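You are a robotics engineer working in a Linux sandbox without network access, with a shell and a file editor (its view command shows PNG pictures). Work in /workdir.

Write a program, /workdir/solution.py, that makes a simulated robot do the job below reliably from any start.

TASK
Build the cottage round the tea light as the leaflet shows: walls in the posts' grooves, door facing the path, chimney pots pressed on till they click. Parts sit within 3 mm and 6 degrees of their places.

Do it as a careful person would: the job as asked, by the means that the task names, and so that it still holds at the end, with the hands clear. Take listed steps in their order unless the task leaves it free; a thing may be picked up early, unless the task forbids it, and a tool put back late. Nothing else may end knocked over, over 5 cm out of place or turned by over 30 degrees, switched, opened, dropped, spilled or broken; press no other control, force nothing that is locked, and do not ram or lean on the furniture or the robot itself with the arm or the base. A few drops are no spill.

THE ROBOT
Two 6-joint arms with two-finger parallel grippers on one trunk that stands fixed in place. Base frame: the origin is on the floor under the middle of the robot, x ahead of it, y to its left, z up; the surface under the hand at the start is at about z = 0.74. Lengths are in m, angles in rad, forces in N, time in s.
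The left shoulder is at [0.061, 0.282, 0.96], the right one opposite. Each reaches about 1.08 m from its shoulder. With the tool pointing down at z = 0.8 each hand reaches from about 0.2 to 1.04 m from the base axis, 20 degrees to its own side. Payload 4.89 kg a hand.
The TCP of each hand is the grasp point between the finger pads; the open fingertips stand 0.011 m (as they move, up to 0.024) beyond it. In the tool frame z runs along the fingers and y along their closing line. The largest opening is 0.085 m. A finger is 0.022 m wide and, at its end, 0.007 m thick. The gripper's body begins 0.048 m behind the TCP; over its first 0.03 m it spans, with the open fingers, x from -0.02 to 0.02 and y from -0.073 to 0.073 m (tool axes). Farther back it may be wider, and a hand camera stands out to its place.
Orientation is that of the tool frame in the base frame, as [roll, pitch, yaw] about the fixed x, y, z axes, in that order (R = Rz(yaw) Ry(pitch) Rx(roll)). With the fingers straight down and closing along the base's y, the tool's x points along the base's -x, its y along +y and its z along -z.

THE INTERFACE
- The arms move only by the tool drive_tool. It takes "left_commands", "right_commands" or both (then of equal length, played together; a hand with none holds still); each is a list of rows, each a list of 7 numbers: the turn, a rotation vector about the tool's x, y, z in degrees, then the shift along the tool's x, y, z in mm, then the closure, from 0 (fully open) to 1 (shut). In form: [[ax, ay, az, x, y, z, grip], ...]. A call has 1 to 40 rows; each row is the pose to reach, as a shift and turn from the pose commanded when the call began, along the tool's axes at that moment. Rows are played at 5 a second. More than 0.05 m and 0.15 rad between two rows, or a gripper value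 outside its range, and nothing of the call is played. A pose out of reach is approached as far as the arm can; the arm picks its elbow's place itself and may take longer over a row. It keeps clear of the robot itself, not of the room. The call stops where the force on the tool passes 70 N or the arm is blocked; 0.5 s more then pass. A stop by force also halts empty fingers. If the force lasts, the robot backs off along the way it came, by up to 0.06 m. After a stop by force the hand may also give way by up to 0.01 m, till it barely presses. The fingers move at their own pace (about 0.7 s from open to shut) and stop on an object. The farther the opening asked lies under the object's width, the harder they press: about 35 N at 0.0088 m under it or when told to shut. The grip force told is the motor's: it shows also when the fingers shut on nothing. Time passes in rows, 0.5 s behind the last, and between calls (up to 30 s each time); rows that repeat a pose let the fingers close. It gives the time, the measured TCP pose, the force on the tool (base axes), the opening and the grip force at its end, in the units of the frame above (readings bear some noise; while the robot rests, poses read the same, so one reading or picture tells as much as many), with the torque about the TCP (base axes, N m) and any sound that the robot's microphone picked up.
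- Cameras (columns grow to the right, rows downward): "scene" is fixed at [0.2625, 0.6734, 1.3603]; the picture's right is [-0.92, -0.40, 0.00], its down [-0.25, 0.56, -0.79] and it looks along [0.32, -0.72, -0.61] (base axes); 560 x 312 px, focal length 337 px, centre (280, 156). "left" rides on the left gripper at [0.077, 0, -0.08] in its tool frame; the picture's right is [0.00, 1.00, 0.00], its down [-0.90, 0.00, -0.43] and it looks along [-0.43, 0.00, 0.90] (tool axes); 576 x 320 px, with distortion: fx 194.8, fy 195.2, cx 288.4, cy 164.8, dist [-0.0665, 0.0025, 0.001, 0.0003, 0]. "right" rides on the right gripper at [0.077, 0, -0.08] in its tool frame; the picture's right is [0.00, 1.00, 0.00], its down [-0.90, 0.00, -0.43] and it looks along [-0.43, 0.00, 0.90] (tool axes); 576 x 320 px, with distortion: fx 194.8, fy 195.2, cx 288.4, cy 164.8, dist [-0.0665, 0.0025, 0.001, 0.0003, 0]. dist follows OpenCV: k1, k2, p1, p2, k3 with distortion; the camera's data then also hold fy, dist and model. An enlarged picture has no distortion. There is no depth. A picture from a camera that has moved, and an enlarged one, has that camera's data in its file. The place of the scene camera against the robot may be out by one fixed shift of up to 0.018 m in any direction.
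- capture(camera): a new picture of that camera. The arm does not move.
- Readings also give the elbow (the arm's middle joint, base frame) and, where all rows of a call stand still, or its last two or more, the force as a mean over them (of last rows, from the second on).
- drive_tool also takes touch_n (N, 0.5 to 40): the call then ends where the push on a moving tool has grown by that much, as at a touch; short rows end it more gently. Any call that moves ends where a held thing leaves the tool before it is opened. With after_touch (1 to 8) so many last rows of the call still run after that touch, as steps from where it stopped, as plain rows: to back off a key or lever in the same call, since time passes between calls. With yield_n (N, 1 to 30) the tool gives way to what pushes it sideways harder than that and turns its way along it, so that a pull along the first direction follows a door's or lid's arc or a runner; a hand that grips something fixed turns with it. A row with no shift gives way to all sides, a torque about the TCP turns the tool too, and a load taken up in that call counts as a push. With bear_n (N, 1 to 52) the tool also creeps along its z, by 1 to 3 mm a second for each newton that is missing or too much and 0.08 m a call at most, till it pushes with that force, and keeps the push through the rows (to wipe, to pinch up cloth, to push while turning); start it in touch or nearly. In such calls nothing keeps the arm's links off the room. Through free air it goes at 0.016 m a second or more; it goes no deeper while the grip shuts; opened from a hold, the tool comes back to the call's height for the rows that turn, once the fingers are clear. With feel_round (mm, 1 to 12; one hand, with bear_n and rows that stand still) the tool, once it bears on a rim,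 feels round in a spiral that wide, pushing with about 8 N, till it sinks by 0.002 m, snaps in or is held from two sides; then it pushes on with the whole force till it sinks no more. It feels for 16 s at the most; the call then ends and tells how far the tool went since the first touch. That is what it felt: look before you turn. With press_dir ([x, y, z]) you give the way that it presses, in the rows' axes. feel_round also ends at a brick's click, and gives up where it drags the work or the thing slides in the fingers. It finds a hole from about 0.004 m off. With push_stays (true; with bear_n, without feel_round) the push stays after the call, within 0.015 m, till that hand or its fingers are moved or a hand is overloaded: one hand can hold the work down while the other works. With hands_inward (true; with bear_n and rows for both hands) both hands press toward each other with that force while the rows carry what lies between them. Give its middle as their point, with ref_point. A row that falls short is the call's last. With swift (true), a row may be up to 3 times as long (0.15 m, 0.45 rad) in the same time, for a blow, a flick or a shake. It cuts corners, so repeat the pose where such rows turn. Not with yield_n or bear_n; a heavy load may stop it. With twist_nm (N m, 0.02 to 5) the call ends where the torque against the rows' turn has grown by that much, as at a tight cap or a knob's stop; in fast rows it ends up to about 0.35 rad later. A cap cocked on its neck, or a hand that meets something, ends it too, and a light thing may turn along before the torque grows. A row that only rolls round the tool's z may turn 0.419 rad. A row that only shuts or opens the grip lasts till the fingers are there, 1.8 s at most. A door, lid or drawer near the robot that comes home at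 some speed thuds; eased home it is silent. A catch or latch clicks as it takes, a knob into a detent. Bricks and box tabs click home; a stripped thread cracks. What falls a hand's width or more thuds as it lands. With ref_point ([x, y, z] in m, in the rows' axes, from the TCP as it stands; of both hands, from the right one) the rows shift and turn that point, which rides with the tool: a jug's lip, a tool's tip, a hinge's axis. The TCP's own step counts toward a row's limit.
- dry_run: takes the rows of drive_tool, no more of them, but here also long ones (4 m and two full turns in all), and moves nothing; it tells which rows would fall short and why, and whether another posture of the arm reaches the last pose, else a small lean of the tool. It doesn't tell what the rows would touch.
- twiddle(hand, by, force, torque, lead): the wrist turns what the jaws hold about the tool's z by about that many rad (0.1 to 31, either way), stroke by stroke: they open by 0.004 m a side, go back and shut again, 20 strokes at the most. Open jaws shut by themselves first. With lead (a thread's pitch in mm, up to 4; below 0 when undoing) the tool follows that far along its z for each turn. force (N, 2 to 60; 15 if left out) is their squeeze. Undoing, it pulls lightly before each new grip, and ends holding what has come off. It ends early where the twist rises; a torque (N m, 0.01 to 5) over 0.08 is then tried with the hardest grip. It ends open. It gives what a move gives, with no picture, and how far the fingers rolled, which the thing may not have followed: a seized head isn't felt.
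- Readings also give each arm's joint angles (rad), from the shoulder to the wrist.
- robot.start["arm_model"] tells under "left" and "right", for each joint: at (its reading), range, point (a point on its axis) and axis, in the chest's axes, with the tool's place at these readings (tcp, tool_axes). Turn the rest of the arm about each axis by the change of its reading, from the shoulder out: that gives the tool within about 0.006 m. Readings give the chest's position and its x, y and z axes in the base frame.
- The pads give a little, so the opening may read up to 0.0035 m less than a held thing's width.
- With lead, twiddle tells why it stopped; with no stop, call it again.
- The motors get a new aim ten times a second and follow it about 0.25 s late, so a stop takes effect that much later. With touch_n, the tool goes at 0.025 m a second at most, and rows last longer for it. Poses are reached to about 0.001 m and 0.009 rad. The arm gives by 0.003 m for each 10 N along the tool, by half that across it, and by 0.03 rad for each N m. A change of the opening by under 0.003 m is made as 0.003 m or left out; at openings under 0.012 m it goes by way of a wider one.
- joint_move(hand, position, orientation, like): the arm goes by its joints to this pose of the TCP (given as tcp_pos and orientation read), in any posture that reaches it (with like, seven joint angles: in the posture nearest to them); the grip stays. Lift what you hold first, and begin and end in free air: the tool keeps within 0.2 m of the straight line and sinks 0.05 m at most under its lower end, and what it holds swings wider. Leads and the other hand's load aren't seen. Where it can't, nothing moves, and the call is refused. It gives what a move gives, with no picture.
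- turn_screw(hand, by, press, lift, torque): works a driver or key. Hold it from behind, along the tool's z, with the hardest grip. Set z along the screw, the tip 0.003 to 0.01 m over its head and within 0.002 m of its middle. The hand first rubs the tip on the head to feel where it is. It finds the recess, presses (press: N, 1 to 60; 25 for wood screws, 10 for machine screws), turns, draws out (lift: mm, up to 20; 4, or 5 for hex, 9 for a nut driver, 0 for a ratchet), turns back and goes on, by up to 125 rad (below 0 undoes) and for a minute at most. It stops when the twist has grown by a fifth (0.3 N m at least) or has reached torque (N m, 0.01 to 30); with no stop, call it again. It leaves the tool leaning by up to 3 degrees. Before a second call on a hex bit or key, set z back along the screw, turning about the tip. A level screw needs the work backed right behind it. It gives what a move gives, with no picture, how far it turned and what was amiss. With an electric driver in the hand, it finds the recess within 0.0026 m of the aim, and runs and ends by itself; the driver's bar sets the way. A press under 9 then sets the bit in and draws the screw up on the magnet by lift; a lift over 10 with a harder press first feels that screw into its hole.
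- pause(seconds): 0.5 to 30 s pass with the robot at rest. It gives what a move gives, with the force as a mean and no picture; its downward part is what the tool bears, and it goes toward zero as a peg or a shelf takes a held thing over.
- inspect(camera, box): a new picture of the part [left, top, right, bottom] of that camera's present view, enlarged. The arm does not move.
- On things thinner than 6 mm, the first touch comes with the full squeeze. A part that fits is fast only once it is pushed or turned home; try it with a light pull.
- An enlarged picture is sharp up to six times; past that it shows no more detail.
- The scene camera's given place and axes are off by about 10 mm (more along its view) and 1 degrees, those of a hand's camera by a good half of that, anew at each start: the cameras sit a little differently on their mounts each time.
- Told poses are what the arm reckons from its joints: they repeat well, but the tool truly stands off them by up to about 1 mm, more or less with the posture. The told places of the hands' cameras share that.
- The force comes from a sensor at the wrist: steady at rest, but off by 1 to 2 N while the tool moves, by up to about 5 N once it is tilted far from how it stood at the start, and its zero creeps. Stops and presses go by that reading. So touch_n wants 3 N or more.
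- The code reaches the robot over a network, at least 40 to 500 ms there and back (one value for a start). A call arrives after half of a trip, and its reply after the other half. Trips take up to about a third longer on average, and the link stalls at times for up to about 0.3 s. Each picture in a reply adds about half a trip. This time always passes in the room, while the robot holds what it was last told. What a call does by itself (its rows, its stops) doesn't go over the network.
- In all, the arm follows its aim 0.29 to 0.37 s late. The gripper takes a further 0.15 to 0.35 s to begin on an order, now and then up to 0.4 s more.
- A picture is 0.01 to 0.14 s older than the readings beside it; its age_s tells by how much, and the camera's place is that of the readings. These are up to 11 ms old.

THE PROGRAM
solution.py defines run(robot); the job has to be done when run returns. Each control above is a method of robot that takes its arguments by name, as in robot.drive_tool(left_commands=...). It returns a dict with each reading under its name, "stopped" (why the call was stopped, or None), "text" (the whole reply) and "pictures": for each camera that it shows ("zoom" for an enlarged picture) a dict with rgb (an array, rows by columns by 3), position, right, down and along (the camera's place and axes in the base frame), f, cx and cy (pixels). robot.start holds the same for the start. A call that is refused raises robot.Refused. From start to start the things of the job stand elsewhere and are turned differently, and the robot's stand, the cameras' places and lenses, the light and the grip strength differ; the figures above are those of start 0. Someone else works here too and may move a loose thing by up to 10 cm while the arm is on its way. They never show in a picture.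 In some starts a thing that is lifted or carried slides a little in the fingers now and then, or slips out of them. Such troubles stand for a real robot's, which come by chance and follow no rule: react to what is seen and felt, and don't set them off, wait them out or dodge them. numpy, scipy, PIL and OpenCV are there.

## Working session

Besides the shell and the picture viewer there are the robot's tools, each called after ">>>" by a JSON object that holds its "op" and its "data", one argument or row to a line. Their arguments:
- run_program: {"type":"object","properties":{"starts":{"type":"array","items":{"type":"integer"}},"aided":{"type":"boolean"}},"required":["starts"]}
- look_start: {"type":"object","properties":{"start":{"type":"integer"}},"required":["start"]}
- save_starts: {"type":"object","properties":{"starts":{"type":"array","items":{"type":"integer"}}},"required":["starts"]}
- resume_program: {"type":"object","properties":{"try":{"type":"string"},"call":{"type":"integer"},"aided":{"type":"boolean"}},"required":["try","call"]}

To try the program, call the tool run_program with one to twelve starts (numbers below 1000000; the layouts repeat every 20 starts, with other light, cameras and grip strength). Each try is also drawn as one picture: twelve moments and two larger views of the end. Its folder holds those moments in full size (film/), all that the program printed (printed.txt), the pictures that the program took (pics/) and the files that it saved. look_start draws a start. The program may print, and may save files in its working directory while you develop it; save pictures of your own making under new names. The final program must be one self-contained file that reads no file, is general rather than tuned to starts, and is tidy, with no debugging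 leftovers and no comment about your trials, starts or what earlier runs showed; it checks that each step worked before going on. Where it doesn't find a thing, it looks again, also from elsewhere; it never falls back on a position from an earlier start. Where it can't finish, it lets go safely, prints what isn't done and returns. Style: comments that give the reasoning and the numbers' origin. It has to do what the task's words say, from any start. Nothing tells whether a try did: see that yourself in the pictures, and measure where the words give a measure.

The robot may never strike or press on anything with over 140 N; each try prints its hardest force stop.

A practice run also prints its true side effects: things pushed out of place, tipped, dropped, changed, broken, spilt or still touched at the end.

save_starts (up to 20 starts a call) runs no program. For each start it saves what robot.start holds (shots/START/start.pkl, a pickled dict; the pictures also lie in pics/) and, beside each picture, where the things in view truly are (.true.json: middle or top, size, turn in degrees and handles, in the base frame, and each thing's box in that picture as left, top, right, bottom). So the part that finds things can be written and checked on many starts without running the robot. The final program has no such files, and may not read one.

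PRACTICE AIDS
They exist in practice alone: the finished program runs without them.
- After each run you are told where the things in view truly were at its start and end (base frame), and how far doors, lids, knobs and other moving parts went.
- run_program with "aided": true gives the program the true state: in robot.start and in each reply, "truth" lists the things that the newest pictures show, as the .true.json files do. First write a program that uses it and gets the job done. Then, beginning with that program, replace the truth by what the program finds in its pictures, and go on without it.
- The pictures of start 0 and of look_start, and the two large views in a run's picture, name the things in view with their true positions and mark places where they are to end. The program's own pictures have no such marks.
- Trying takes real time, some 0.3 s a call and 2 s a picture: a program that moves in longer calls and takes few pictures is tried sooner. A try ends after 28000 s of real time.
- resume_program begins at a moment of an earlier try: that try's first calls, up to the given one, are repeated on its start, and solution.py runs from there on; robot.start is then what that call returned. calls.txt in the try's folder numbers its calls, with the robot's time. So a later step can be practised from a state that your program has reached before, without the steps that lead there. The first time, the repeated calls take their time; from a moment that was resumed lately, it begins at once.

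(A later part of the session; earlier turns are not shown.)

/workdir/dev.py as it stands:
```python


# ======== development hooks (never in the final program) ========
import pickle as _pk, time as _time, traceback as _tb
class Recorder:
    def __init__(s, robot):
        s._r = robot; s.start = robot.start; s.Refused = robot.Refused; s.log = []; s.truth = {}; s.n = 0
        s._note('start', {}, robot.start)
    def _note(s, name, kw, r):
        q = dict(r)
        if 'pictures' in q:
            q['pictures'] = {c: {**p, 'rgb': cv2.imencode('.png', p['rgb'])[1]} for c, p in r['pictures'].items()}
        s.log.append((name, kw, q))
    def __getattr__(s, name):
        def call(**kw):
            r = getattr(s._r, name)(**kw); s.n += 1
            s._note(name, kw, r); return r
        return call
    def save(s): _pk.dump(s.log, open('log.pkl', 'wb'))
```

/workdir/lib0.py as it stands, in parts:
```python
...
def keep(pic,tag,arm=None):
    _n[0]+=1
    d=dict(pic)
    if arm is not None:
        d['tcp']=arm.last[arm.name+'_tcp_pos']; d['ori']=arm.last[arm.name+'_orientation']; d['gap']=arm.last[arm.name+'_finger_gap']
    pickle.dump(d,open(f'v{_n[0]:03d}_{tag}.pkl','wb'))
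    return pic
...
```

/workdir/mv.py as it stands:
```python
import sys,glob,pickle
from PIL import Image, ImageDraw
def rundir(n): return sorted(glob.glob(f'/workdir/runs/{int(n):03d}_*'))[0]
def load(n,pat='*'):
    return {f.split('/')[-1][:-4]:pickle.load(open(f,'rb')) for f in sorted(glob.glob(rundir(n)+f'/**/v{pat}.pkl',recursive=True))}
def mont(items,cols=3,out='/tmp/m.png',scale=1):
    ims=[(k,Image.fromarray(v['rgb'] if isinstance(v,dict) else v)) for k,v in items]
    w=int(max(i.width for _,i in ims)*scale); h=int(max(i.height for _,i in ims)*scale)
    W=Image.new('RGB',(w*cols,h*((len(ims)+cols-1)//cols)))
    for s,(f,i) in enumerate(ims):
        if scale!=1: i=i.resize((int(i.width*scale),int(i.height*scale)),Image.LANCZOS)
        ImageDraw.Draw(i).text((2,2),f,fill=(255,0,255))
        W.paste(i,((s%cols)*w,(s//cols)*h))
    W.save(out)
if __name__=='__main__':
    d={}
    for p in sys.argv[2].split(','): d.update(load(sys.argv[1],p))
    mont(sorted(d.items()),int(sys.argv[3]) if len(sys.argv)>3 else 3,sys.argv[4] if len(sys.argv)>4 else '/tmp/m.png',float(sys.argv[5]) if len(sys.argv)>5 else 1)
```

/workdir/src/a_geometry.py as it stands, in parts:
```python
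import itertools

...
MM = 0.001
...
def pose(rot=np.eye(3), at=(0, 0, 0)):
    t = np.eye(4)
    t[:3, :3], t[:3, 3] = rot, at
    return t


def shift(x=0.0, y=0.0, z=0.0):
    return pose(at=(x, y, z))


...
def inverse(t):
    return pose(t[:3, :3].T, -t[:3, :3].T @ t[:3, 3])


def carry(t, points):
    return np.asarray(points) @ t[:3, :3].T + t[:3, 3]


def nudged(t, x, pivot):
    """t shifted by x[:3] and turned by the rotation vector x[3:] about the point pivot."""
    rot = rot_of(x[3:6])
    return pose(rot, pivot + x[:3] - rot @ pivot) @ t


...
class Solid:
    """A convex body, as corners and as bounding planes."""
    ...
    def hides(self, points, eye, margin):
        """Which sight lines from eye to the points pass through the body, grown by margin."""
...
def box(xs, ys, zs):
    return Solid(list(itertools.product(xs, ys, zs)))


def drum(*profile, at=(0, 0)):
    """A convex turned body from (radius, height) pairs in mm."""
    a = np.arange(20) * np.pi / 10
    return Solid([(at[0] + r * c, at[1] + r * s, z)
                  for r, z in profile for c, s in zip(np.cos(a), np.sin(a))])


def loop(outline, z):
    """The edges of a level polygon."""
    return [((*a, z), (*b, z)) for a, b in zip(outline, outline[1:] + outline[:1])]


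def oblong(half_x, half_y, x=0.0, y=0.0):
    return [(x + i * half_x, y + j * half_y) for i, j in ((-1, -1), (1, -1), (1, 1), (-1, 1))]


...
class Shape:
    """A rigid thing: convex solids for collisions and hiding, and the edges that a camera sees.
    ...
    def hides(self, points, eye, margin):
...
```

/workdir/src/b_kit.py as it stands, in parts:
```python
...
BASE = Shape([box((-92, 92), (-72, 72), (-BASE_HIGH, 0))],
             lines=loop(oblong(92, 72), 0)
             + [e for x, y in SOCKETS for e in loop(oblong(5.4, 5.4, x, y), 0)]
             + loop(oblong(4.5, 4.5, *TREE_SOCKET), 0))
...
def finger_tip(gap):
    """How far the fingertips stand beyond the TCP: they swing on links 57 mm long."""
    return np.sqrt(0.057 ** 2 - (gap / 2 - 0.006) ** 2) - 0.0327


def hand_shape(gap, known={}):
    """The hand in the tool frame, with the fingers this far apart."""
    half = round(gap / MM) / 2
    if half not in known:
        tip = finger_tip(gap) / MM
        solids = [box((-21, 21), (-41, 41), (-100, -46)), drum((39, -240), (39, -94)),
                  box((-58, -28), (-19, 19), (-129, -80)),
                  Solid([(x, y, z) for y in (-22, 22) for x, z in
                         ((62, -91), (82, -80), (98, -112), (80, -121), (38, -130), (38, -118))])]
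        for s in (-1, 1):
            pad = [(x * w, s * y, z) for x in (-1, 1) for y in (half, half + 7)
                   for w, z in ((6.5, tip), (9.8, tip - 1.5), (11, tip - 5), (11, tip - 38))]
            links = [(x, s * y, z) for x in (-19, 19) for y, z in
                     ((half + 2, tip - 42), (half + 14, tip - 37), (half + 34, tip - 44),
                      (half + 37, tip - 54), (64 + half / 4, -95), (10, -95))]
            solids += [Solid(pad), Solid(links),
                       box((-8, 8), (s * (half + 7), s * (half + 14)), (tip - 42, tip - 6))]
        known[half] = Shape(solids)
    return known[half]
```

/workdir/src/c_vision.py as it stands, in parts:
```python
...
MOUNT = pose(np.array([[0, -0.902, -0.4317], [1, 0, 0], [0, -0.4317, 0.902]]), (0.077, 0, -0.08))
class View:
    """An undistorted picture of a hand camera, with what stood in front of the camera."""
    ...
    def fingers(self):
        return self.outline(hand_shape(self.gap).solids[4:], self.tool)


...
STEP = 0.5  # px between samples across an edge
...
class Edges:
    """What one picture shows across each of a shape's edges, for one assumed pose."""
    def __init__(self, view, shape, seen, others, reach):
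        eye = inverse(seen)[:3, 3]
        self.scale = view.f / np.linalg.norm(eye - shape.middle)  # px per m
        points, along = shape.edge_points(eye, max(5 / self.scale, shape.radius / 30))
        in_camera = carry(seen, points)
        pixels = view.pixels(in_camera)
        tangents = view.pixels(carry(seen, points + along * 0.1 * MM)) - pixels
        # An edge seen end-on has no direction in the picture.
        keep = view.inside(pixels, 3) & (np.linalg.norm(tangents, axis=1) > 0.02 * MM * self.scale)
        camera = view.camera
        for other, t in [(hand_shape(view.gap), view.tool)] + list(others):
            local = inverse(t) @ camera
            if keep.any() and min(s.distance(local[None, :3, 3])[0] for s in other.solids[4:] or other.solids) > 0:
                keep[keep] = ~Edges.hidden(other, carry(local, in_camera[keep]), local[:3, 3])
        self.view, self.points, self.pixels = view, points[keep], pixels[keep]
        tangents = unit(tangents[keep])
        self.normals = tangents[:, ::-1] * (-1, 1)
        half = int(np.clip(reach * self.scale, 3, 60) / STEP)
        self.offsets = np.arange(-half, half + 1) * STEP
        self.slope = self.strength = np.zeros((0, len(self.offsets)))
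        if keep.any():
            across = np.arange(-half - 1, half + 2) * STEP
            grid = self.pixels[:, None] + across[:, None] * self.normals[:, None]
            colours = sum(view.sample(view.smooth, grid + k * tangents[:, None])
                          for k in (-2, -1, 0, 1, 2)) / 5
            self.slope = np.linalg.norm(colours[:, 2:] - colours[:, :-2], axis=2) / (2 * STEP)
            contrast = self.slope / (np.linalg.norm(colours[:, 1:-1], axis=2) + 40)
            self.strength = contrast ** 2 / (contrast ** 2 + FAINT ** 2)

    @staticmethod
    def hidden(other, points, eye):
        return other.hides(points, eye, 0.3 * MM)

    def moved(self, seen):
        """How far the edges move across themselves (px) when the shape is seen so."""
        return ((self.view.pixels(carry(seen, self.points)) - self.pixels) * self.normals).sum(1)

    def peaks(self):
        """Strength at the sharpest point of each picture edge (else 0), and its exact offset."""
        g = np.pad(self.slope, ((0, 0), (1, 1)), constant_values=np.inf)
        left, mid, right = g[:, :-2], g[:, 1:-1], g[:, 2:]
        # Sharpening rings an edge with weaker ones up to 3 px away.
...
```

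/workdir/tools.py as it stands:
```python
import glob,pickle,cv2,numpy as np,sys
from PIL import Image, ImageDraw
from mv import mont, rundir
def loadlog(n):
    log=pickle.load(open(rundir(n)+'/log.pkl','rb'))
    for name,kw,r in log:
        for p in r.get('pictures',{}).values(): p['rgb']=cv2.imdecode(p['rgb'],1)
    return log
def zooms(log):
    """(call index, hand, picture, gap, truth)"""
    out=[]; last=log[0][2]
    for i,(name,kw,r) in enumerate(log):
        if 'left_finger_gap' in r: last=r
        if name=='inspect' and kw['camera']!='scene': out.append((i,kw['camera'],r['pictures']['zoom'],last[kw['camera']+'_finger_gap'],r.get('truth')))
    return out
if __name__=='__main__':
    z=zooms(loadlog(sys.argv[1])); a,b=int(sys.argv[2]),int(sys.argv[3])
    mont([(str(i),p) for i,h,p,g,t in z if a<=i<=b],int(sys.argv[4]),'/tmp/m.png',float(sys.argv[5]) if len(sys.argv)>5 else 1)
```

View /tmp/m.png

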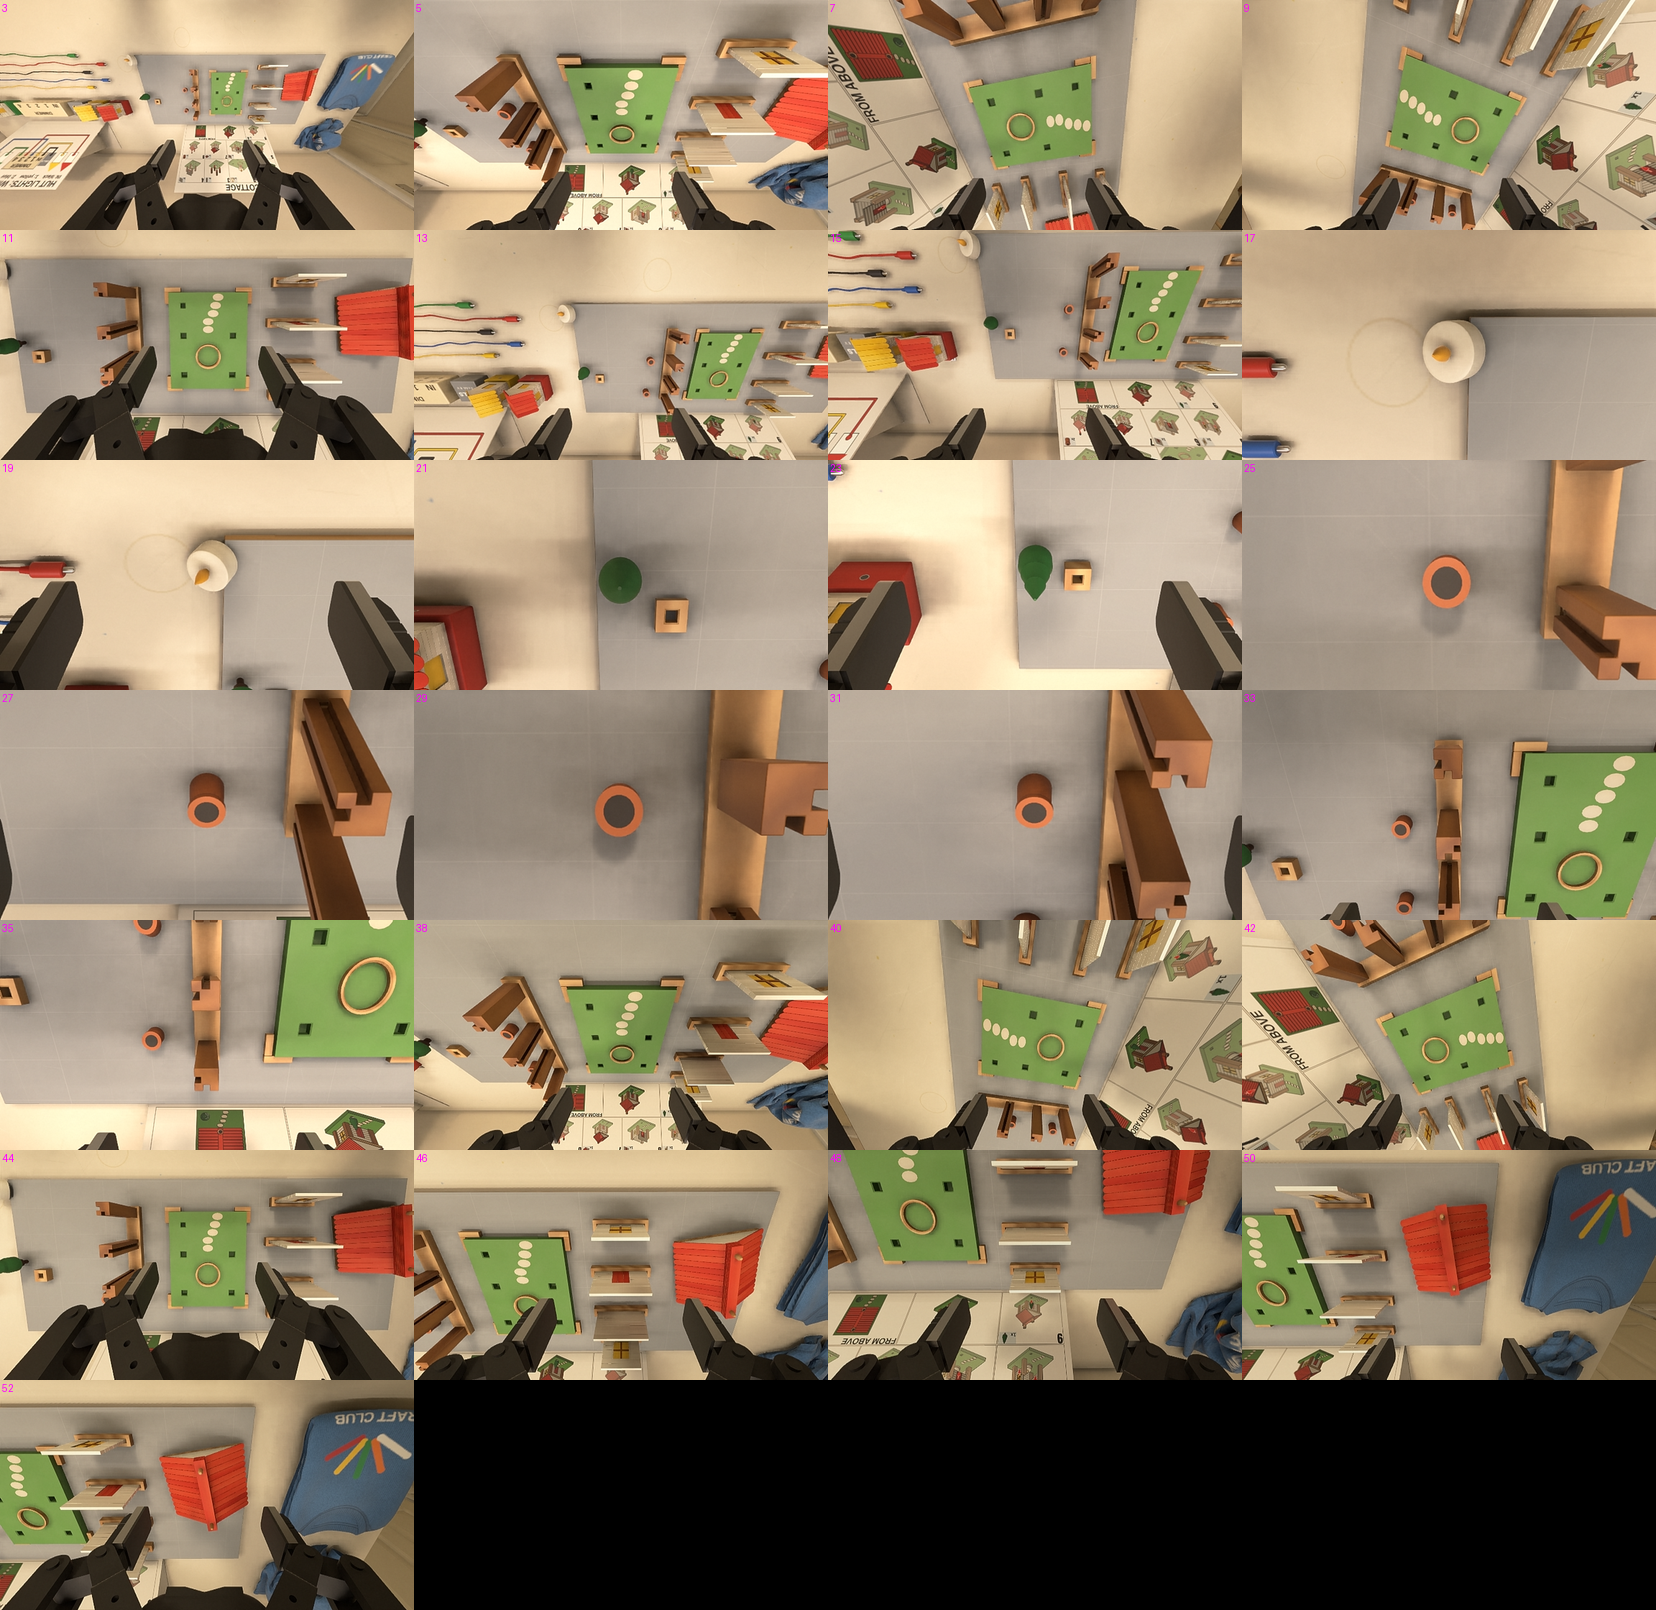

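>>> {"op": "run_program", "data": {
  "starts": [25,46,70,91,113,157],
  "aided": true
}}

```text
start 25: the program ran to its end; ended at 79 s after 52 calls; force stops 0; side effects: none; picture: runs/009_start25/film.png
truly, at the start (base frame, m): battery tea light middle [0.552, -0.152, 0.765], turned -3.0 degrees; grooved corner post middle [0.63, -0.13, 0.796], turned -90.0 degrees; grooved corner post middle [0.688, -0.13, 0.796], turned 0.0 degrees; grooved corner post middle [0.746, -0.13, 0.796], turned -180.0 degrees; grooved corner post middle [0.804, -0.13, 0.796], turned -90.0 degrees; plain wall middle [0.765, 0.168, 0.788], turned -90.0 degrees; window wall middle [0.61, 0.168, 0.788], turned -90.0 degrees; window wall middle [0.83, 0.168, 0.788], turned -90.0 degrees; door wall middle [0.685, 0.168, 0.788], turned -90.0 degrees; cottage roof middle [0.679, 0.314, 0.787], turned -107.0 degrees; fir tree middle [0.788, -0.179, 0.786], turned -82.0 degrees; chimney pot middle [0.733, -0.363, 0.762], turned -163.0 degrees; chimney pot middle [0.648, -0.252, 0.762], turned 33.0 degrees; folded blue t-shirt middle [0.68, 0.55, 0.771], turned -89.0 degrees; red plug middle [0.596, -0.519, 0.747], turned -1.0 degrees; folded blue t-shirt middle [0.69, 0.554, 0.75], turned -91.0 degrees
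truly, at the end (base frame, m): battery tea light middle [0.552, -0.152, 0.765], turned -3.0 degrees; grooved corner post middle [0.63, -0.13, 0.796], turned -90.0 degrees; grooved corner post middle [0.688, -0.13, 0.796], turned 0.0 degrees; grooved corner post middle [0.746, -0.13, 0.796], turned -180.0 degrees; grooved corner post middle [0.804, -0.13, 0.796], turned -90.0 degrees; plain wall middle [0.765, 0.168, 0.788], turned -90.0 degrees; window wall middle [0.61, 0.168, 0.788], turned -90.0 degrees; window wall middle [0.83, 0.168, 0.788], turned -90.0 degrees; door wall middle [0.685, 0.168, 0.788], turned -90.0 degrees; cottage roof middle [0.679, 0.314, 0.787], turned -107.0 degrees; fir tree middle [0.788, -0.179, 0.786], turned -82.0 degrees; chimney pot middle [0.733, -0.363, 0.762], turned -163.0 degrees; chimney pot middle [0.648, -0.252, 0.762], turned 33.0 degrees; folded blue t-shirt middle [0.68, 0.55, 0.771], turned -89.0 degrees; folded blue t-shirt middle [0.69, 0.554, 0.75], turned -91.0 degrees; cottage base middle [0.72, 0.01, 0.761], turned -90.0 degrees

start 46: the program ran to its end; ended at 81 s after 52 calls; force stops 0; side effects: none; picture: runs/009_start46/film.png
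truly, at the start (base frame, m): battery tea light middle [0.721, -0.333, 0.765], turned -40.0 degrees; grooved corner post middle [0.68, -0.08, 0.796], turned -90.0 degrees; grooved corner post middle [0.738, -0.08, 0.796], turned 0.0 degrees; grooved corner post middle [0.796, -0.08, 0.796], turned -180.0 degrees; grooved corner post middle [0.854, -0.08, 0.796], turned -90.0 degrees; plain wall middle [0.815, 0.218, 0.788], turned -90.0 degrees; window wall middle [0.66, 0.218, 0.788], turned -90.0 degrees; window wall middle [0.88, 0.218, 0.788], turned -90.0 degrees; door wall middle [0.735, 0.218, 0.788], turned -90.0 degrees; cottage roof middle [0.687, 0.404, 0.787], turned -169.0 degrees; fir tree middle [0.805, -0.343, 0.775], turned -146.0 degrees; chimney pot middle [0.853, -0.165, 0.762], turned 59.0 degrees; chimney pot middle [0.582, -0.158, 0.749], turned 95.0 degrees; cottage base middle [0.77, 0.06, 0.761], turned -90.0 degrees; cottage project board middle [0.77, 0.06, 0.751], turned -90.0 degrees; red plug middle [0.646, -0.469, 0.747], turned -1.0 degrees
truly, at the end (base frame, m): battery tea light middle [0.721, -0.333, 0.765], turned -40.0 degrees; grooved corner post middle [0.68, -0.08, 0.796], turned -90.0 degrees; grooved corner post middle [0.738, -0.08, 0.796], turned 0.0 degrees; grooved corner post middle [0.796, -0.08, 0.796], turned -180.0 degrees; grooved corner post middle [0.854, -0.08, 0.796], turned -90.0 degrees; plain wall middle [0.815, 0.218, 0.788], turned -90.0 degrees; window wall middle [0.66, 0.218, 0.788], turned -90.0 degrees; window wall middle [0.88, 0.218, 0.788], turned -90.0 degrees; door wall middle [0.735, 0.218, 0.788], turned -90.0 degrees; cottage roof middle [0.687, 0.404, 0.787], turned -169.0 degrees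; fir tree middle [0.805, -0.343, 0.775], turned -146.0 degrees; chimney pot middle [0.853, -0.165, 0.762], turned 59.0 degrees; chimney pot middle [0.582, -0.158, 0.749], turned 95.0 degrees; folded blue t-shirt middle [0.73, 0.6, 0.771], turned -89.0 degrees; folded blue t-shirt middle [0.74, 0.604, 0.75], turned -91.0 degrees; green plug middle [0.616, -0.569, 0.747], turned -1.0 degrees

start 70: the program ran to its end; ended at 80 s after 52 calls; force stops 0; side effects: none; picture: runs/009_start70/film.png
truly, at the start (base frame, m): battery tea light middle [0.819, -0.266, 0.769], turned 118.0 degrees; grooved corner post middle [0.63, -0.13, 0.796], turned -90.0 degrees; grooved corner post middle [0.688, -0.13, 0.796], turned 0.0 degrees; grooved corner post middle [0.746, -0.13, 0.796], turned -180.0 degrees; grooved corner post middle [0.804, -0.13, 0.796], turned -90.0 degrees; plain wall middle [0.765, 0.168, 0.788], turned -90.0 degrees; window wall middle [0.61, 0.168, 0.788], turned -90.0 degrees; window wall middle [0.83, 0.168, 0.788], turned -90.0 degrees; door wall middle [0.685, 0.168, 0.788], turned -90.0 degrees; cottage roof middle [0.713, 0.29, 0.787], turned 93.0 degrees; fir tree middle [0.579, -0.227, 0.786], turned -42.0 degrees; chimney pot middle [0.697, -0.255, 0.762], turned 178.0 degrees; chimney pot middle [0.841, 0.031, 0.762], turned -82.0 degrees; cottage base middle [0.72, 0.01, 0.761], turned -90.0 degrees; cottage project board middle [0.72, 0.01, 0.751], turned -90.0 degrees; folded blue t-shirt middle [0.68, 0.55, 0.771], turned -89.0 degrees
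truly, at the end (base frame, m): battery tea light middle [0.819, -0.266, 0.769], turned 118.0 degrees; grooved corner post middle [0.63, -0.13, 0.796], turned -90.0 degrees; grooved corner post middle [0.688, -0.13, 0.796], turned 0.0 degrees; grooved corner post middle [0.746, -0.13, 0.796], turned -180.0 degrees; grooved corner post middle [0.804, -0.13, 0.796], turned -90.0 degrees; plain wall middle [0.765, 0.168, 0.788], turned -90.0 degrees; window wall middle [0.61, 0.168, 0.788], turned -90.0 degrees; window wall middle [0.83, 0.168, 0.788], turned -90.0 degrees; door wall middle [0.685, 0.168, 0.788], turned -90.0 degrees; cottage roof middle [0.713, 0.29, 0.787], turned 93.0 degrees; fir tree middle [0.579, -0.227, 0.786], turned -42.0 degrees; chimney pot middle [0.697, -0.255, 0.762], turned 178.0 degrees; chimney pot middle [0.841, 0.031, 0.762], turned -82.0 degrees; folded blue t-shirt middle [0.68, 0.55, 0.771], turned -89.0 degrees; folded blue t-shirt middle [0.69, 0.554, 0.75], turned -91.0 degrees; cottage base middle [0.72, 0.01, 0.761], turned -90.0 degrees

start 91: the program ran to its end; ended at 93 s after 52 calls; force stops 0; side effects: none; picture: runs/009_start91/film.png
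truly, at the start (base frame, m): battery tea light middle [0.844, -0.355, 0.769], turned -98.0 degrees; grooved corner post middle [0.68, -0.23, 0.796], turned -90.0 degrees; grooved corner post middle [0.738, -0.23, 0.796], turned 0.0 degrees; grooved corner post middle [0.796, -0.23, 0.796], turned -180.0 degrees; grooved corner post middle [0.854, -0.23, 0.796], turned -90.0 degrees; plain wall middle [0.815, 0.068, 0.788], turned -90.0 degrees; window wall middle [0.66, 0.068, 0.788], turned -90.0 degrees; window wall middle [0.88, 0.068, 0.788], turned -90.0 degrees; door wall middle [0.735, 0.068, 0.788], turned -90.0 degrees; cottage roof middle [0.759, 0.243, 0.787], turned -144.0 degrees; fir tree middle [0.54, -0.179, 0.751], turned 171.0 degrees; chimney pot middle [0.757, -0.336, 0.762], turned 45.0 degrees; chimney pot middle [0.593, -0.434, 0.749], turned -106.0 degrees; red plug middle [0.646, -0.619, 0.747], turned -1.0 degrees; blue plug middle [0.706, -0.629, 0.747], turned -1.0 degrees; black plug middle [0.676, -0.694, 0.747], turned -1.0 degrees
truly, at the end (base frame, m): battery tea light middle [0.844, -0.355, 0.769], turned -98.0 degrees; grooved corner post middle [0.68, -0.23, 0.796], turned -90.0 degrees; grooved corner post middle [0.738, -0.23, 0.796], turned 0.0 degrees; grooved corner post middle [0.796, -0.23, 0.796], turned -180.0 degrees; grooved corner post middle [0.854, -0.23, 0.796], turned -90.0 degrees; plain wall middle [0.815, 0.068, 0.788], turned -90.0 degrees; window wall middle [0.66, 0.068, 0.788], turned -90.0 degrees; window wall middle [0.88, 0.068, 0.788], turned -90.0 degrees; door wall middle [0.735, 0.068, 0.788], turned -90.0 degrees; cottage roof middle [0.759, 0.243, 0.787], turned -144.0 degrees; fir tree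 middle [0.54, -0.179, 0.751], turned 171.0 degrees; chimney pot middle [0.757, -0.336, 0.762], turned 45.0 degrees; chimney pot middle [0.593, -0.434, 0.749], turned -106.0 degrees; folded blue t-shirt middle [0.73, 0.45, 0.771], turned -89.0 degrees; folded blue t-shirt middle [0.74, 0.454, 0.75], turned -91.0 degrees; blue painting t-shirt middle [0.992, 0.44, 0.772], its own corners (two of the hem, then the upper outer ends) [[1.071, 0.446, 0.741], [0.999, 0.437, 0.741], [0.943, 0.539, 0.741], [1.047, 0.364, 0.741]], the middle of its top edge [0.908, 0.464, 0.745], 21% lying open

start 113: the program ran to its end; ended at 76 s after 52 calls; force stops 0; side effects: none; picture: runs/009_start113/film.png
truly, at the start (base frame, m): battery tea light middle [0.544, -0.039, 0.758], turned 116.0 degrees; grooved corner post middle [0.63, -0.08, 0.796], turned -90.0 degrees; grooved corner post middle [0.688, -0.08, 0.796], turned 0.0 degrees; grooved corner post middle [0.746, -0.08, 0.796], turned -180.0 degrees; grooved corner post middle [0.804, -0.08, 0.796], turned -90.0 degrees; plain wall middle [0.765, 0.218, 0.788], turned -90.0 degrees; window wall middle [0.61, 0.218, 0.788], turned -90.0 degrees; window wall middle [0.83, 0.218, 0.788], turned -90.0 degrees; door wall middle [0.685, 0.218, 0.788], turned -90.0 degrees; cottage roof middle [0.732, 0.37, 0.787], turned 137.0 degrees; fir tree middle [0.623, -0.181, 0.786], turned 7.0 degrees; chimney pot middle [0.595, -0.062, 0.762], turned -42.0 degrees; chimney pot middle [0.53, -0.153, 0.749], turned 62.0 degrees; folded blue t-shirt middle [0.68, 0.6, 0.771], turned -89.0 degrees; folded blue t-shirt middle [0.69, 0.604, 0.75], turned -91.0 degrees; cottage base middle [0.72, 0.06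, 0.761], turned -90.0 degrees
truly, at the end (base frame, m): battery tea light middle [0.544, -0.039, 0.758], turned 116.0 degrees; grooved corner post middle [0.63, -0.08, 0.796], turned -90.0 degrees; grooved corner post middle [0.688, -0.08, 0.796], turned 0.0 degrees; grooved corner post middle [0.746, -0.08, 0.796], turned -180.0 degrees; grooved corner post middle [0.804, -0.08, 0.796], turned -90.0 degrees; plain wall middle [0.765, 0.218, 0.788], turned -90.0 degrees; window wall middle [0.61, 0.218, 0.788], turned -90.0 degrees; window wall middle [0.83, 0.218, 0.788], turned -90.0 degrees; door wall middle [0.685, 0.218, 0.788], turned -90.0 degrees; cottage roof middle [0.732, 0.37, 0.787], turned 137.0 degrees; fir tree middle [0.623, -0.181, 0.786], turned 7.0 degrees; chimney pot middle [0.595, -0.062, 0.762], turned -42.0 degrees; chimney pot middle [0.53, -0.153, 0.749], turned 62.0 degrees; folded blue t-shirt middle [0.68, 0.6, 0.771], turned -89.0 degrees; folded blue t-shirt middle [0.69, 0.604, 0.75], turned -91.0 degrees; cottage base middle [0.72, 0.06, 0.761], turned -90.0 degrees

start 157: the program ran to its end; ended at 82 s after 52 calls; force stops 0; side effects: none; picture: runs/009_start157/film.png
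truly, at the start (base frame, m): battery tea light middle [0.606, -0.333, 0.765], turned -121.0 degrees; grooved corner post middle [0.53, -0.08, 0.796], turned -90.0 degrees; grooved corner post middle [0.588, -0.08, 0.796], turned 0.0 degrees; grooved corner post middle [0.646, -0.08, 0.796], turned -180.0 degrees; grooved corner post middle [0.704, -0.08, 0.796], turned -90.0 degrees; plain wall middle [0.665, 0.218, 0.788], turned -90.0 degrees; window wall middle [0.51, 0.218, 0.788], turned -90.0 degrees; window wall middle [0.73, 0.218, 0.788], turned -90.0 degrees; door wall middle [0.585, 0.218, 0.788], turned -90.0 degrees; cottage roof middle [0.505, 0.361, 0.787], turned -29.0 degrees; fir tree middle [0.48, -0.386, 0.751], turned -8.0 degrees; chimney pot middle [0.608, -0.198, 0.762], turned -43.0 degrees; chimney pot middle [0.557, -0.34, 0.751], turned -120.0 degrees; cottage base middle [0.62, 0.06, 0.761], turned -90.0 degrees; cottage project board middle [0.62, 0.06, 0.751], turned -90.0 degrees; cottage leaflet middle [0.871, 0.06, 0.873], turned -90.0 degrees
truly, at the end (base frame, m): battery tea light middle [0.606, -0.333, 0.765], turned -121.0 degrees; grooved corner post middle [0.53, -0.08, 0.796], turned -90.0 degrees; grooved corner post middle [0.588, -0.08, 0.796], turned 0.0 degrees; grooved corner post middle [0.646, -0.08, 0.796], turned -180.0 degrees; grooved corner post middle [0.704, -0.08, 0.796], turned -90.0 degrees; plain wall middle [0.665, 0.218, 0.788], turned -90.0 degrees; window wall middle [0.51, 0.218, 0.788], turned -90.0 degrees; window wall middle [0.73, 0.218, 0.788], turned -90.0 degrees; door wall middle [0.585, 0.218, 0.788], turned -90.0 degrees; cottage roof middle [0.505, 0.361, 0.787], turned -29.0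 degrees; fir tree middle [0.48, -0.386, 0.751], turned -8.0 degrees; chimney pot middle [0.608, -0.198, 0.762], turned -43.0 degrees; chimney pot middle [0.557, -0.34, 0.751], turned -120.0 degrees; folded blue t-shirt middle [0.58, 0.6, 0.771], turned -89.0 degrees; folded blue t-shirt middle [0.59, 0.604, 0.75], turned -91.0 degrees; red plug middle [0.496, -0.469, 0.747], turned -1.0 degrees
```

```bash
cd /workdir
cat >> src/c_vision.py <<'EOF'


class Fit:
    """Result of fit(): the parameters, their standard errors, and the share of edge found."""

    def __init__(self, x, error, support, count):
        self.x, self.error, self.support, self.count = x, error, support, count


def fit(sights, spread, search=True, start=None):
    """Finds the parameters x, about 0 within spread, that lay shapes' edges on the pictures'.

    A sight is (view, shape, seen, others): seen(x) is the shape's pose in that camera's frame,
    others are (shape, pose) that may hide it. Parameters with spread 0 stay as they are.
    """
    spread = np.asarray(spread, float)
    free = np.flatnonzero(spread)
    x = np.zeros(len(spread)) if start is None else np.array(start, float)
    rng = np.random.default_rng(0)
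    result = Fit(x, spread, 0.0, 0)

    def linearise(width):
        rows = []
        for view, shape, seen, others in sights:
            here = seen(x)
            steps = [seen(x + 0.01 * spread * np.eye(len(x))[i]) for i in free]
            travel = np.sqrt(sum(((carry(s, shape.corners[::3]) - carry(here, shape.corners[::3]))
                                  ** 2).sum(1).max() for s in steps)) * 100
            edges = Edges(view, shape, here, others, width * travel)
            if len(edges.points):
                rows.append((edges, np.stack([edges.moved(s) for s in steps], 1) * 100))
        return rows

    # First a wide random search, narrowed round by round, so that no near edge misleads the fit.
    for width in (1.0, 0.35) if search else ():
        rows = linearise(2 * width)
        if not rows:
            return result
        best, cloud = np.zeros((1, len(free))), np.eye(len(free)) * width
        for blur in (0.2, 0.1, 0.05, 0.03):
            tries = np.vstack([best, best[rng.integers(len(best), size=1200)]
                               + rng.normal(size=(1200, len(free))) @ cloud])
            score = -0.004 * ((tries + x[free] / spread[free]) ** 2).sum(1)
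            total = sum(len(edges.points) for edges, _ in rows)
            for edges, jacobian in rows:
                soft = max(1.0, blur * width * np.median(np.linalg.norm(jacobian, axis=1))) / STEP
                strength = edges.peaks()[0]
                field = np.zeros_like(strength)
                for k in range(-int(2.5 * soft), int(2.5 * soft) + 1):
                    field = np.maximum(field, ndimage.shift(strength, (0, k), order=0)
                                       * np.exp(-0.5 * (k / soft) ** 2))
                at = np.rint(tries @ jacobian.T / STEP).astype(int) + field.shape[1] // 2
                at = np.clip(at, 0, field.shape[1] - 1)
                score += field[np.arange(len(field)), at].sum(1) / total
            best = tries[np.argsort(-score)[:25]]
            cloud = np.linalg.cholesky(0.25 * np.cov(best.T).reshape(len(free), -1)
                                       + (0.5 * blur * width) ** 2 * np.eye(len(free))).T
        x[free] += best[0] * spread[free]

    # Then least squares on the nearest edges, with the odd ones weighted down.
    for gate in (2.5, 1.5, 1.0):
        rows = linearise(0.0)
        if not rows:
            return result
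        peaks = [edges.peaks() for edges, _ in rows]
        jacobian = np.vstack([j for _, j in rows])
        step = np.zeros(len(free))
        for _ in range(6):
            miss, weight = [], []
            for (edges, j), (strength, offset) in zip(rows, peaks):
                off = offset - (j @ step)[:, None]
                liking = strength * np.exp(-0.5 * (off / gate) ** 2)
                pick = np.arange(len(off)), liking.argmax(1)
                miss.append(off[pick])
                weight.append(liking[pick])
            miss, weight = np.concatenate(miss), np.concatenate(weight)
            # Neighbouring points err alike, so a point counts as if good to 1 px only.
            normal = jacobian.T @ (jacobian * weight[:, None]) + np.eye(len(free))
            step += np.linalg.solve(normal, jacobian.T @ (weight * miss) - step - x[free] / spread[free])
        x[free] += step * spread[free]
        error = np.zeros(len(x))
        error[free] = np.sqrt(np.diag(np.linalg.inv(normal))) * spread[free]
        result = Fit(x, error, weight.mean(), len(weight))
    return result


def fit_pose(views, shape, guess, spread, others=(), held=False, search=True):
    """Refines a pose; spread is 3 shifts (mm) and 3 turns (degrees) about the shape's middle.

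    The pose and the spread are in the base frame, or in the tool frame for a held part.
    """
    pivot = carry(guess, shape.middle)
    spread = np.r_[np.array(spread[:3]) * MM, np.radians(spread[3:])]
    sights = []
    for view in views:
        frame = inverse(view.arm.mount if held else view.camera)
        sights.append((view, shape, lambda x, frame=frame: frame @ nudged(guess, x, pivot), others))
    result = fit(sights, spread, search)
    result.pose = nudged(guess, result.x, pivot)
    return result
EOF
python3 - <<'EOF'
import re
s=open('/workdir/src/c_vision.py').read()
old=s[s.index("        camera = view.camera\n        for other, t in"):s.index("        self.view, self.points, self.pixels")]
new='''        camera = view.camera
        for other, t in [(hand_shape(view.gap, True), view.tool)] + list(others):
            local = inverse(t) @ camera
            if keep.any():
                keep[keep] = ~other.hides(carry(local, in_camera[keep]), local[:3, 3], 0.3 * MM)
'''
s=s.replace(old,new)
s=s.replace('''    @staticmethod
    def hidden(other, points, eye):
        return other.hides(points, eye, 0.3 * MM)

''','')
s=s.replace("hand_shape(self.gap).solids[4:]","hand_shape(self.gap, True).solids")
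open('/workdir/src/c_vision.py','w').write(s)
s=open('/workdir/src/b_kit.py').read()
old=s[s.index("def hand_shape"):]
new='''def hand_shape(gap, in_view=False):
    """The hand in the tool frame with the fingers so far apart; or just what its camera sees."""
    return _hand_shape(round(gap / MM) / 2, in_view)


@functools.cache
def _hand_shape(half, in_view):
    tip = finger_tip(2 * half * MM) / MM
    solids = [box((-21, 21), (-41, 41), (-100, -46))]
    for s in (-1, 1):
        pad = [(x * w, s * y, z) for x in (-1, 1) for y in (half, half + 7)
               for w, z in ((6.5, tip), (9.8, tip - 1.5), (11, tip - 5), (11, tip - 38))]
        links = [(x, s * y, z) for x in (-19, 19) for y, z in
                 ((half + 2, tip - 42), (half + 14, tip - 37), (half + 34, tip - 44),
                  (half + 37, tip - 54), (64 + half / 4, -95), (10, -95))]
        back = box((-8, 8), (s * (half + 7), s * (half + 14)), (tip - 42, tip - 6))
        solids += [Solid(pad), Solid(links), back]
    if not in_view:
        camera = [(x, y, z) for y in (-22, 22) for x, z in
                  ((62, -91), (82, -80), (98, -112), (80, -121), (38, -130), (38, -118))]
        solids += [drum((39, -240), (39, -94)), box((-58, -28), (-19, 19), (-129, -80)),
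                   Solid(camera)]
    return Shape(solids)
'''
s=s.replace(old,new)
open('/workdir/src/b_kit.py','w').write(s)
s=open('/workdir/src/a_geometry.py').read()
s=s.replace("import itertools","import functools\nimport itertools")
open('/workdir/src/a_geometry.py','w').write(s)
EOF
cat > off.py <<'EOF'
"""offline helpers: loads src/*.py into this namespace"""
import glob,sys,time,pickle
for f in sorted(glob.glob('/workdir/src/*.py')): exec(compile(open(f).read(),f,'exec'))
from tools import loadlog,zooms
from mv import mont,load
np.set_printoptions(suppress=True,precision=3,linewidth=160)
class FakeArm:
    def __init__(s): s.told_mount=pose(Rotation.from_matrix(MOUNT[:3,:3]).as_matrix(),MOUNT[:3,3]); s.mount=s.told_mount.copy()
def overlay(view,items,scale=2,crop=None):
    im=cv2.resize(view.rgb.astype(np.uint8),None,fx=scale,fy=scale,interpolation=cv2.INTER_CUBIC); allp=[]
    for shape,t in items:
        e=Edges(view,shape,inverse(view.camera)@t,[],0.0); allp.append(e.pixels)
        for p in e.pixels: 
            q=np.round((p+0.5)*scale-0.5).astype(int); im[q[1],q[0]]=(0,255,255); im[q[1]+1,q[0]]=(0,0,255)
    if crop:
        allp=np.vstack(allp); c=((allp.min(0)+allp.max(0))/2*scale).astype(int) if len(allp) else np.array(im.shape[1::-1])//2
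        x0=int(np.clip(c[0]-crop[0]//2,0,max(0,im.shape[1]-crop[0]))); y0=int(np.clip(c[1]-crop[1]//2,0,max(0,im.shape[0]-crop[1])))
        im=im[y0:y0+crop[1],x0:x0+crop[0]]
    return im
def dataset(run):
    z=zooms(loadlog(run)); arms={'left':FakeArm(),'right':FakeArm()}
    views=[View(p,arms[h],g) for i,h,p,g,t in z]
    seen={}
    for i,h,p,g,t in z:
        for q in t or []: seen[(q['name'],tuple(q['centre']))]=q
    post=sorted([t['centre'] for t in seen.values() if 'post' in t['name']])[0]
    return views,arms,list(seen.values()),np.array([post[0]+0.09,post[1]+0.14,0.765])
def calib(views,arm,B,shape=None,search=True):
    shape=shape or BASE; m0=arm.mount.copy(); T=shift(*B)
    sights=[(v,shape,lambda x,v=v:inverse(v.tool@m0@nudged(np.eye(4),x[:6],np.zeros(3)))@nudged(T,x[6:],B),[]) for v in views]
    r=fit(sights,[.005,.005,.005,.01,.01,.01,.001,.001,.002,0,0,.005],search)
    arm.mount=m0@nudged(np.eye(4),r.x[:6],np.zeros(3)); return r,nudged(T,r.x[6:],B)
EOF
cat > t1.py <<'EOF'
from off import *
ims=[]
for run in range(8,15):
    views,arms,truth,B=dataset(run)
    for h,vs in (('right',views[1:5]),('left',views[-8:-4])):
        t0=time.time(); r,T=calib(vs,arms[h],B)
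        print(run,h,'mount',r.x[:3]*1000,r.x[3:6]*1000,'base',r.x[6:9]*1000,r.x[11]*1000,'err',r.error[:3]*1000,'sup %.2f'%r.support,r.count,'%.1fs'%(time.time()-t0))
        if run==8 and h=='right': ims+=[('',overlay(v,[(BASE,T)],3,(800,600))) for v in vs]
mont(ims,2)
EOF
python3 t1.py
```

```text
8 right mount [ 1.043  0.785 -4.065] [-7.225 -3.202  2.066] base [ 0.058 -1.591  0.534] -0.8135369461634798 err [0.903 0.717 0.34 ] sup 0.82 546 0.1s
8 left mount [  1.281   3.246 -10.598] [-0.874  0.833 -1.303] base [-0.229 -0.229  1.985] 1.8743403199902673 err [0.955 0.768 0.354] sup 0.81 536 0.1s
9 right mount [ -0.043   2.816 -12.551] [ 0.335  5.439 -9.783] base [-1.67  -0.499 -0.764] -1.6476607120712463 err [0.982 0.792 0.362] sup 0.82 532 0.1s
9 left mount [-5.056 -1.015 -1.37 ] [-0.858  2.418  1.468] base [-0.212 -0.084  1.992] -1.9130537434869406 err [0.875 0.696 0.34 ] sup 0.81 552 0.1sTraceback (most recent call last):
  File "/workdir/t1.py", line 4, in <module>
    views,arms,truth,B=dataset(run)
                       ~~~~~~~^^^^^
  File "/workdir/off.py", line 21, in dataset
    z=zooms(loadlog(run)); arms={'left':FakeArm(),'right':FakeArm()}
            ~~~~~~~^^^^^
  File "/workdir/tools.py", line 5, in loadlog
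    log=pickle.load(open(rundir(n)+'/log.pkl','rb'))
                         ~~~~~~^^^
  File "/workdir/mv.py", line 3, in rundir
    def rundir(n): return sorted(glob.glob(f'/workdir/runs/{int(n):03d}_*'))[0]
                          ~~~~~~~~~~~~~~~~~~~~~~~~~~~~~~~~~~~~~~~~~~~~~~~~~~^^^
IndexError: list index out of range
```

```bash
cd /workdir
python3 - <<'EOF'
s=open('mv.py').read()
s=s.replace("def rundir(n): return sorted(glob.glob(f'/workdir/runs/{int(n):03d}_*'))[0]","""def rundir(n):
    a=str(n).split('_')
    return sorted(glob.glob(f'/workdir/runs/{int(a[0]):03d}_'+(f'start{a[1]}' if len(a)>1 else '*')))[0]""")
open('mv.py','w').write(s)
EOF
echo "DATA=['8_2','9_25','9_46','9_70','9_91','9_113','9_157']" >> off.py
cat > t1.py <<'EOF'
from off import *
ims=[]
def mk(hx=92,hy=72,h=5.4,hz=0,t=4.5,tz=0):
    return Shape([box((-92,92),(-72,72),(-14,-3))],lines=loop(oblong(hx, hy), 0)+ [e for x, y in SOCKETS for e in loop(oblong(h,h, x, y), hz)]+ loop(oblong(t,t, *TREE_SOCKET), tz))
views,arms,truth,B=dataset('8_2')
for k in range(3):
    r,T=calib(views[1:5],arms['right'],B); print(r.x*1000,r.support)
ims=[('',overlay(v,[(BASE,T)],3,(800,500))) for v in views[1:5]]
mont(ims,2)
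EOF
python3 t1.py
```

```text
[ 1.043  0.785 -4.065 -7.225 -3.202  2.066  0.058 -1.591  0.534  0.     0.    -0.814] 0.8173152573577817
[ 0.113 -0.068 -0.045 -0.326 -0.411  0.041  0.063 -1.586  0.572  0.     0.    -1.008] 0.8170458730244246
[ 0.01  -0.259  0.102 -0.799 -0.064  0.025  0.073 -1.591  0.436  0.     0.    -1.03 ] 0.8181464404985576
```

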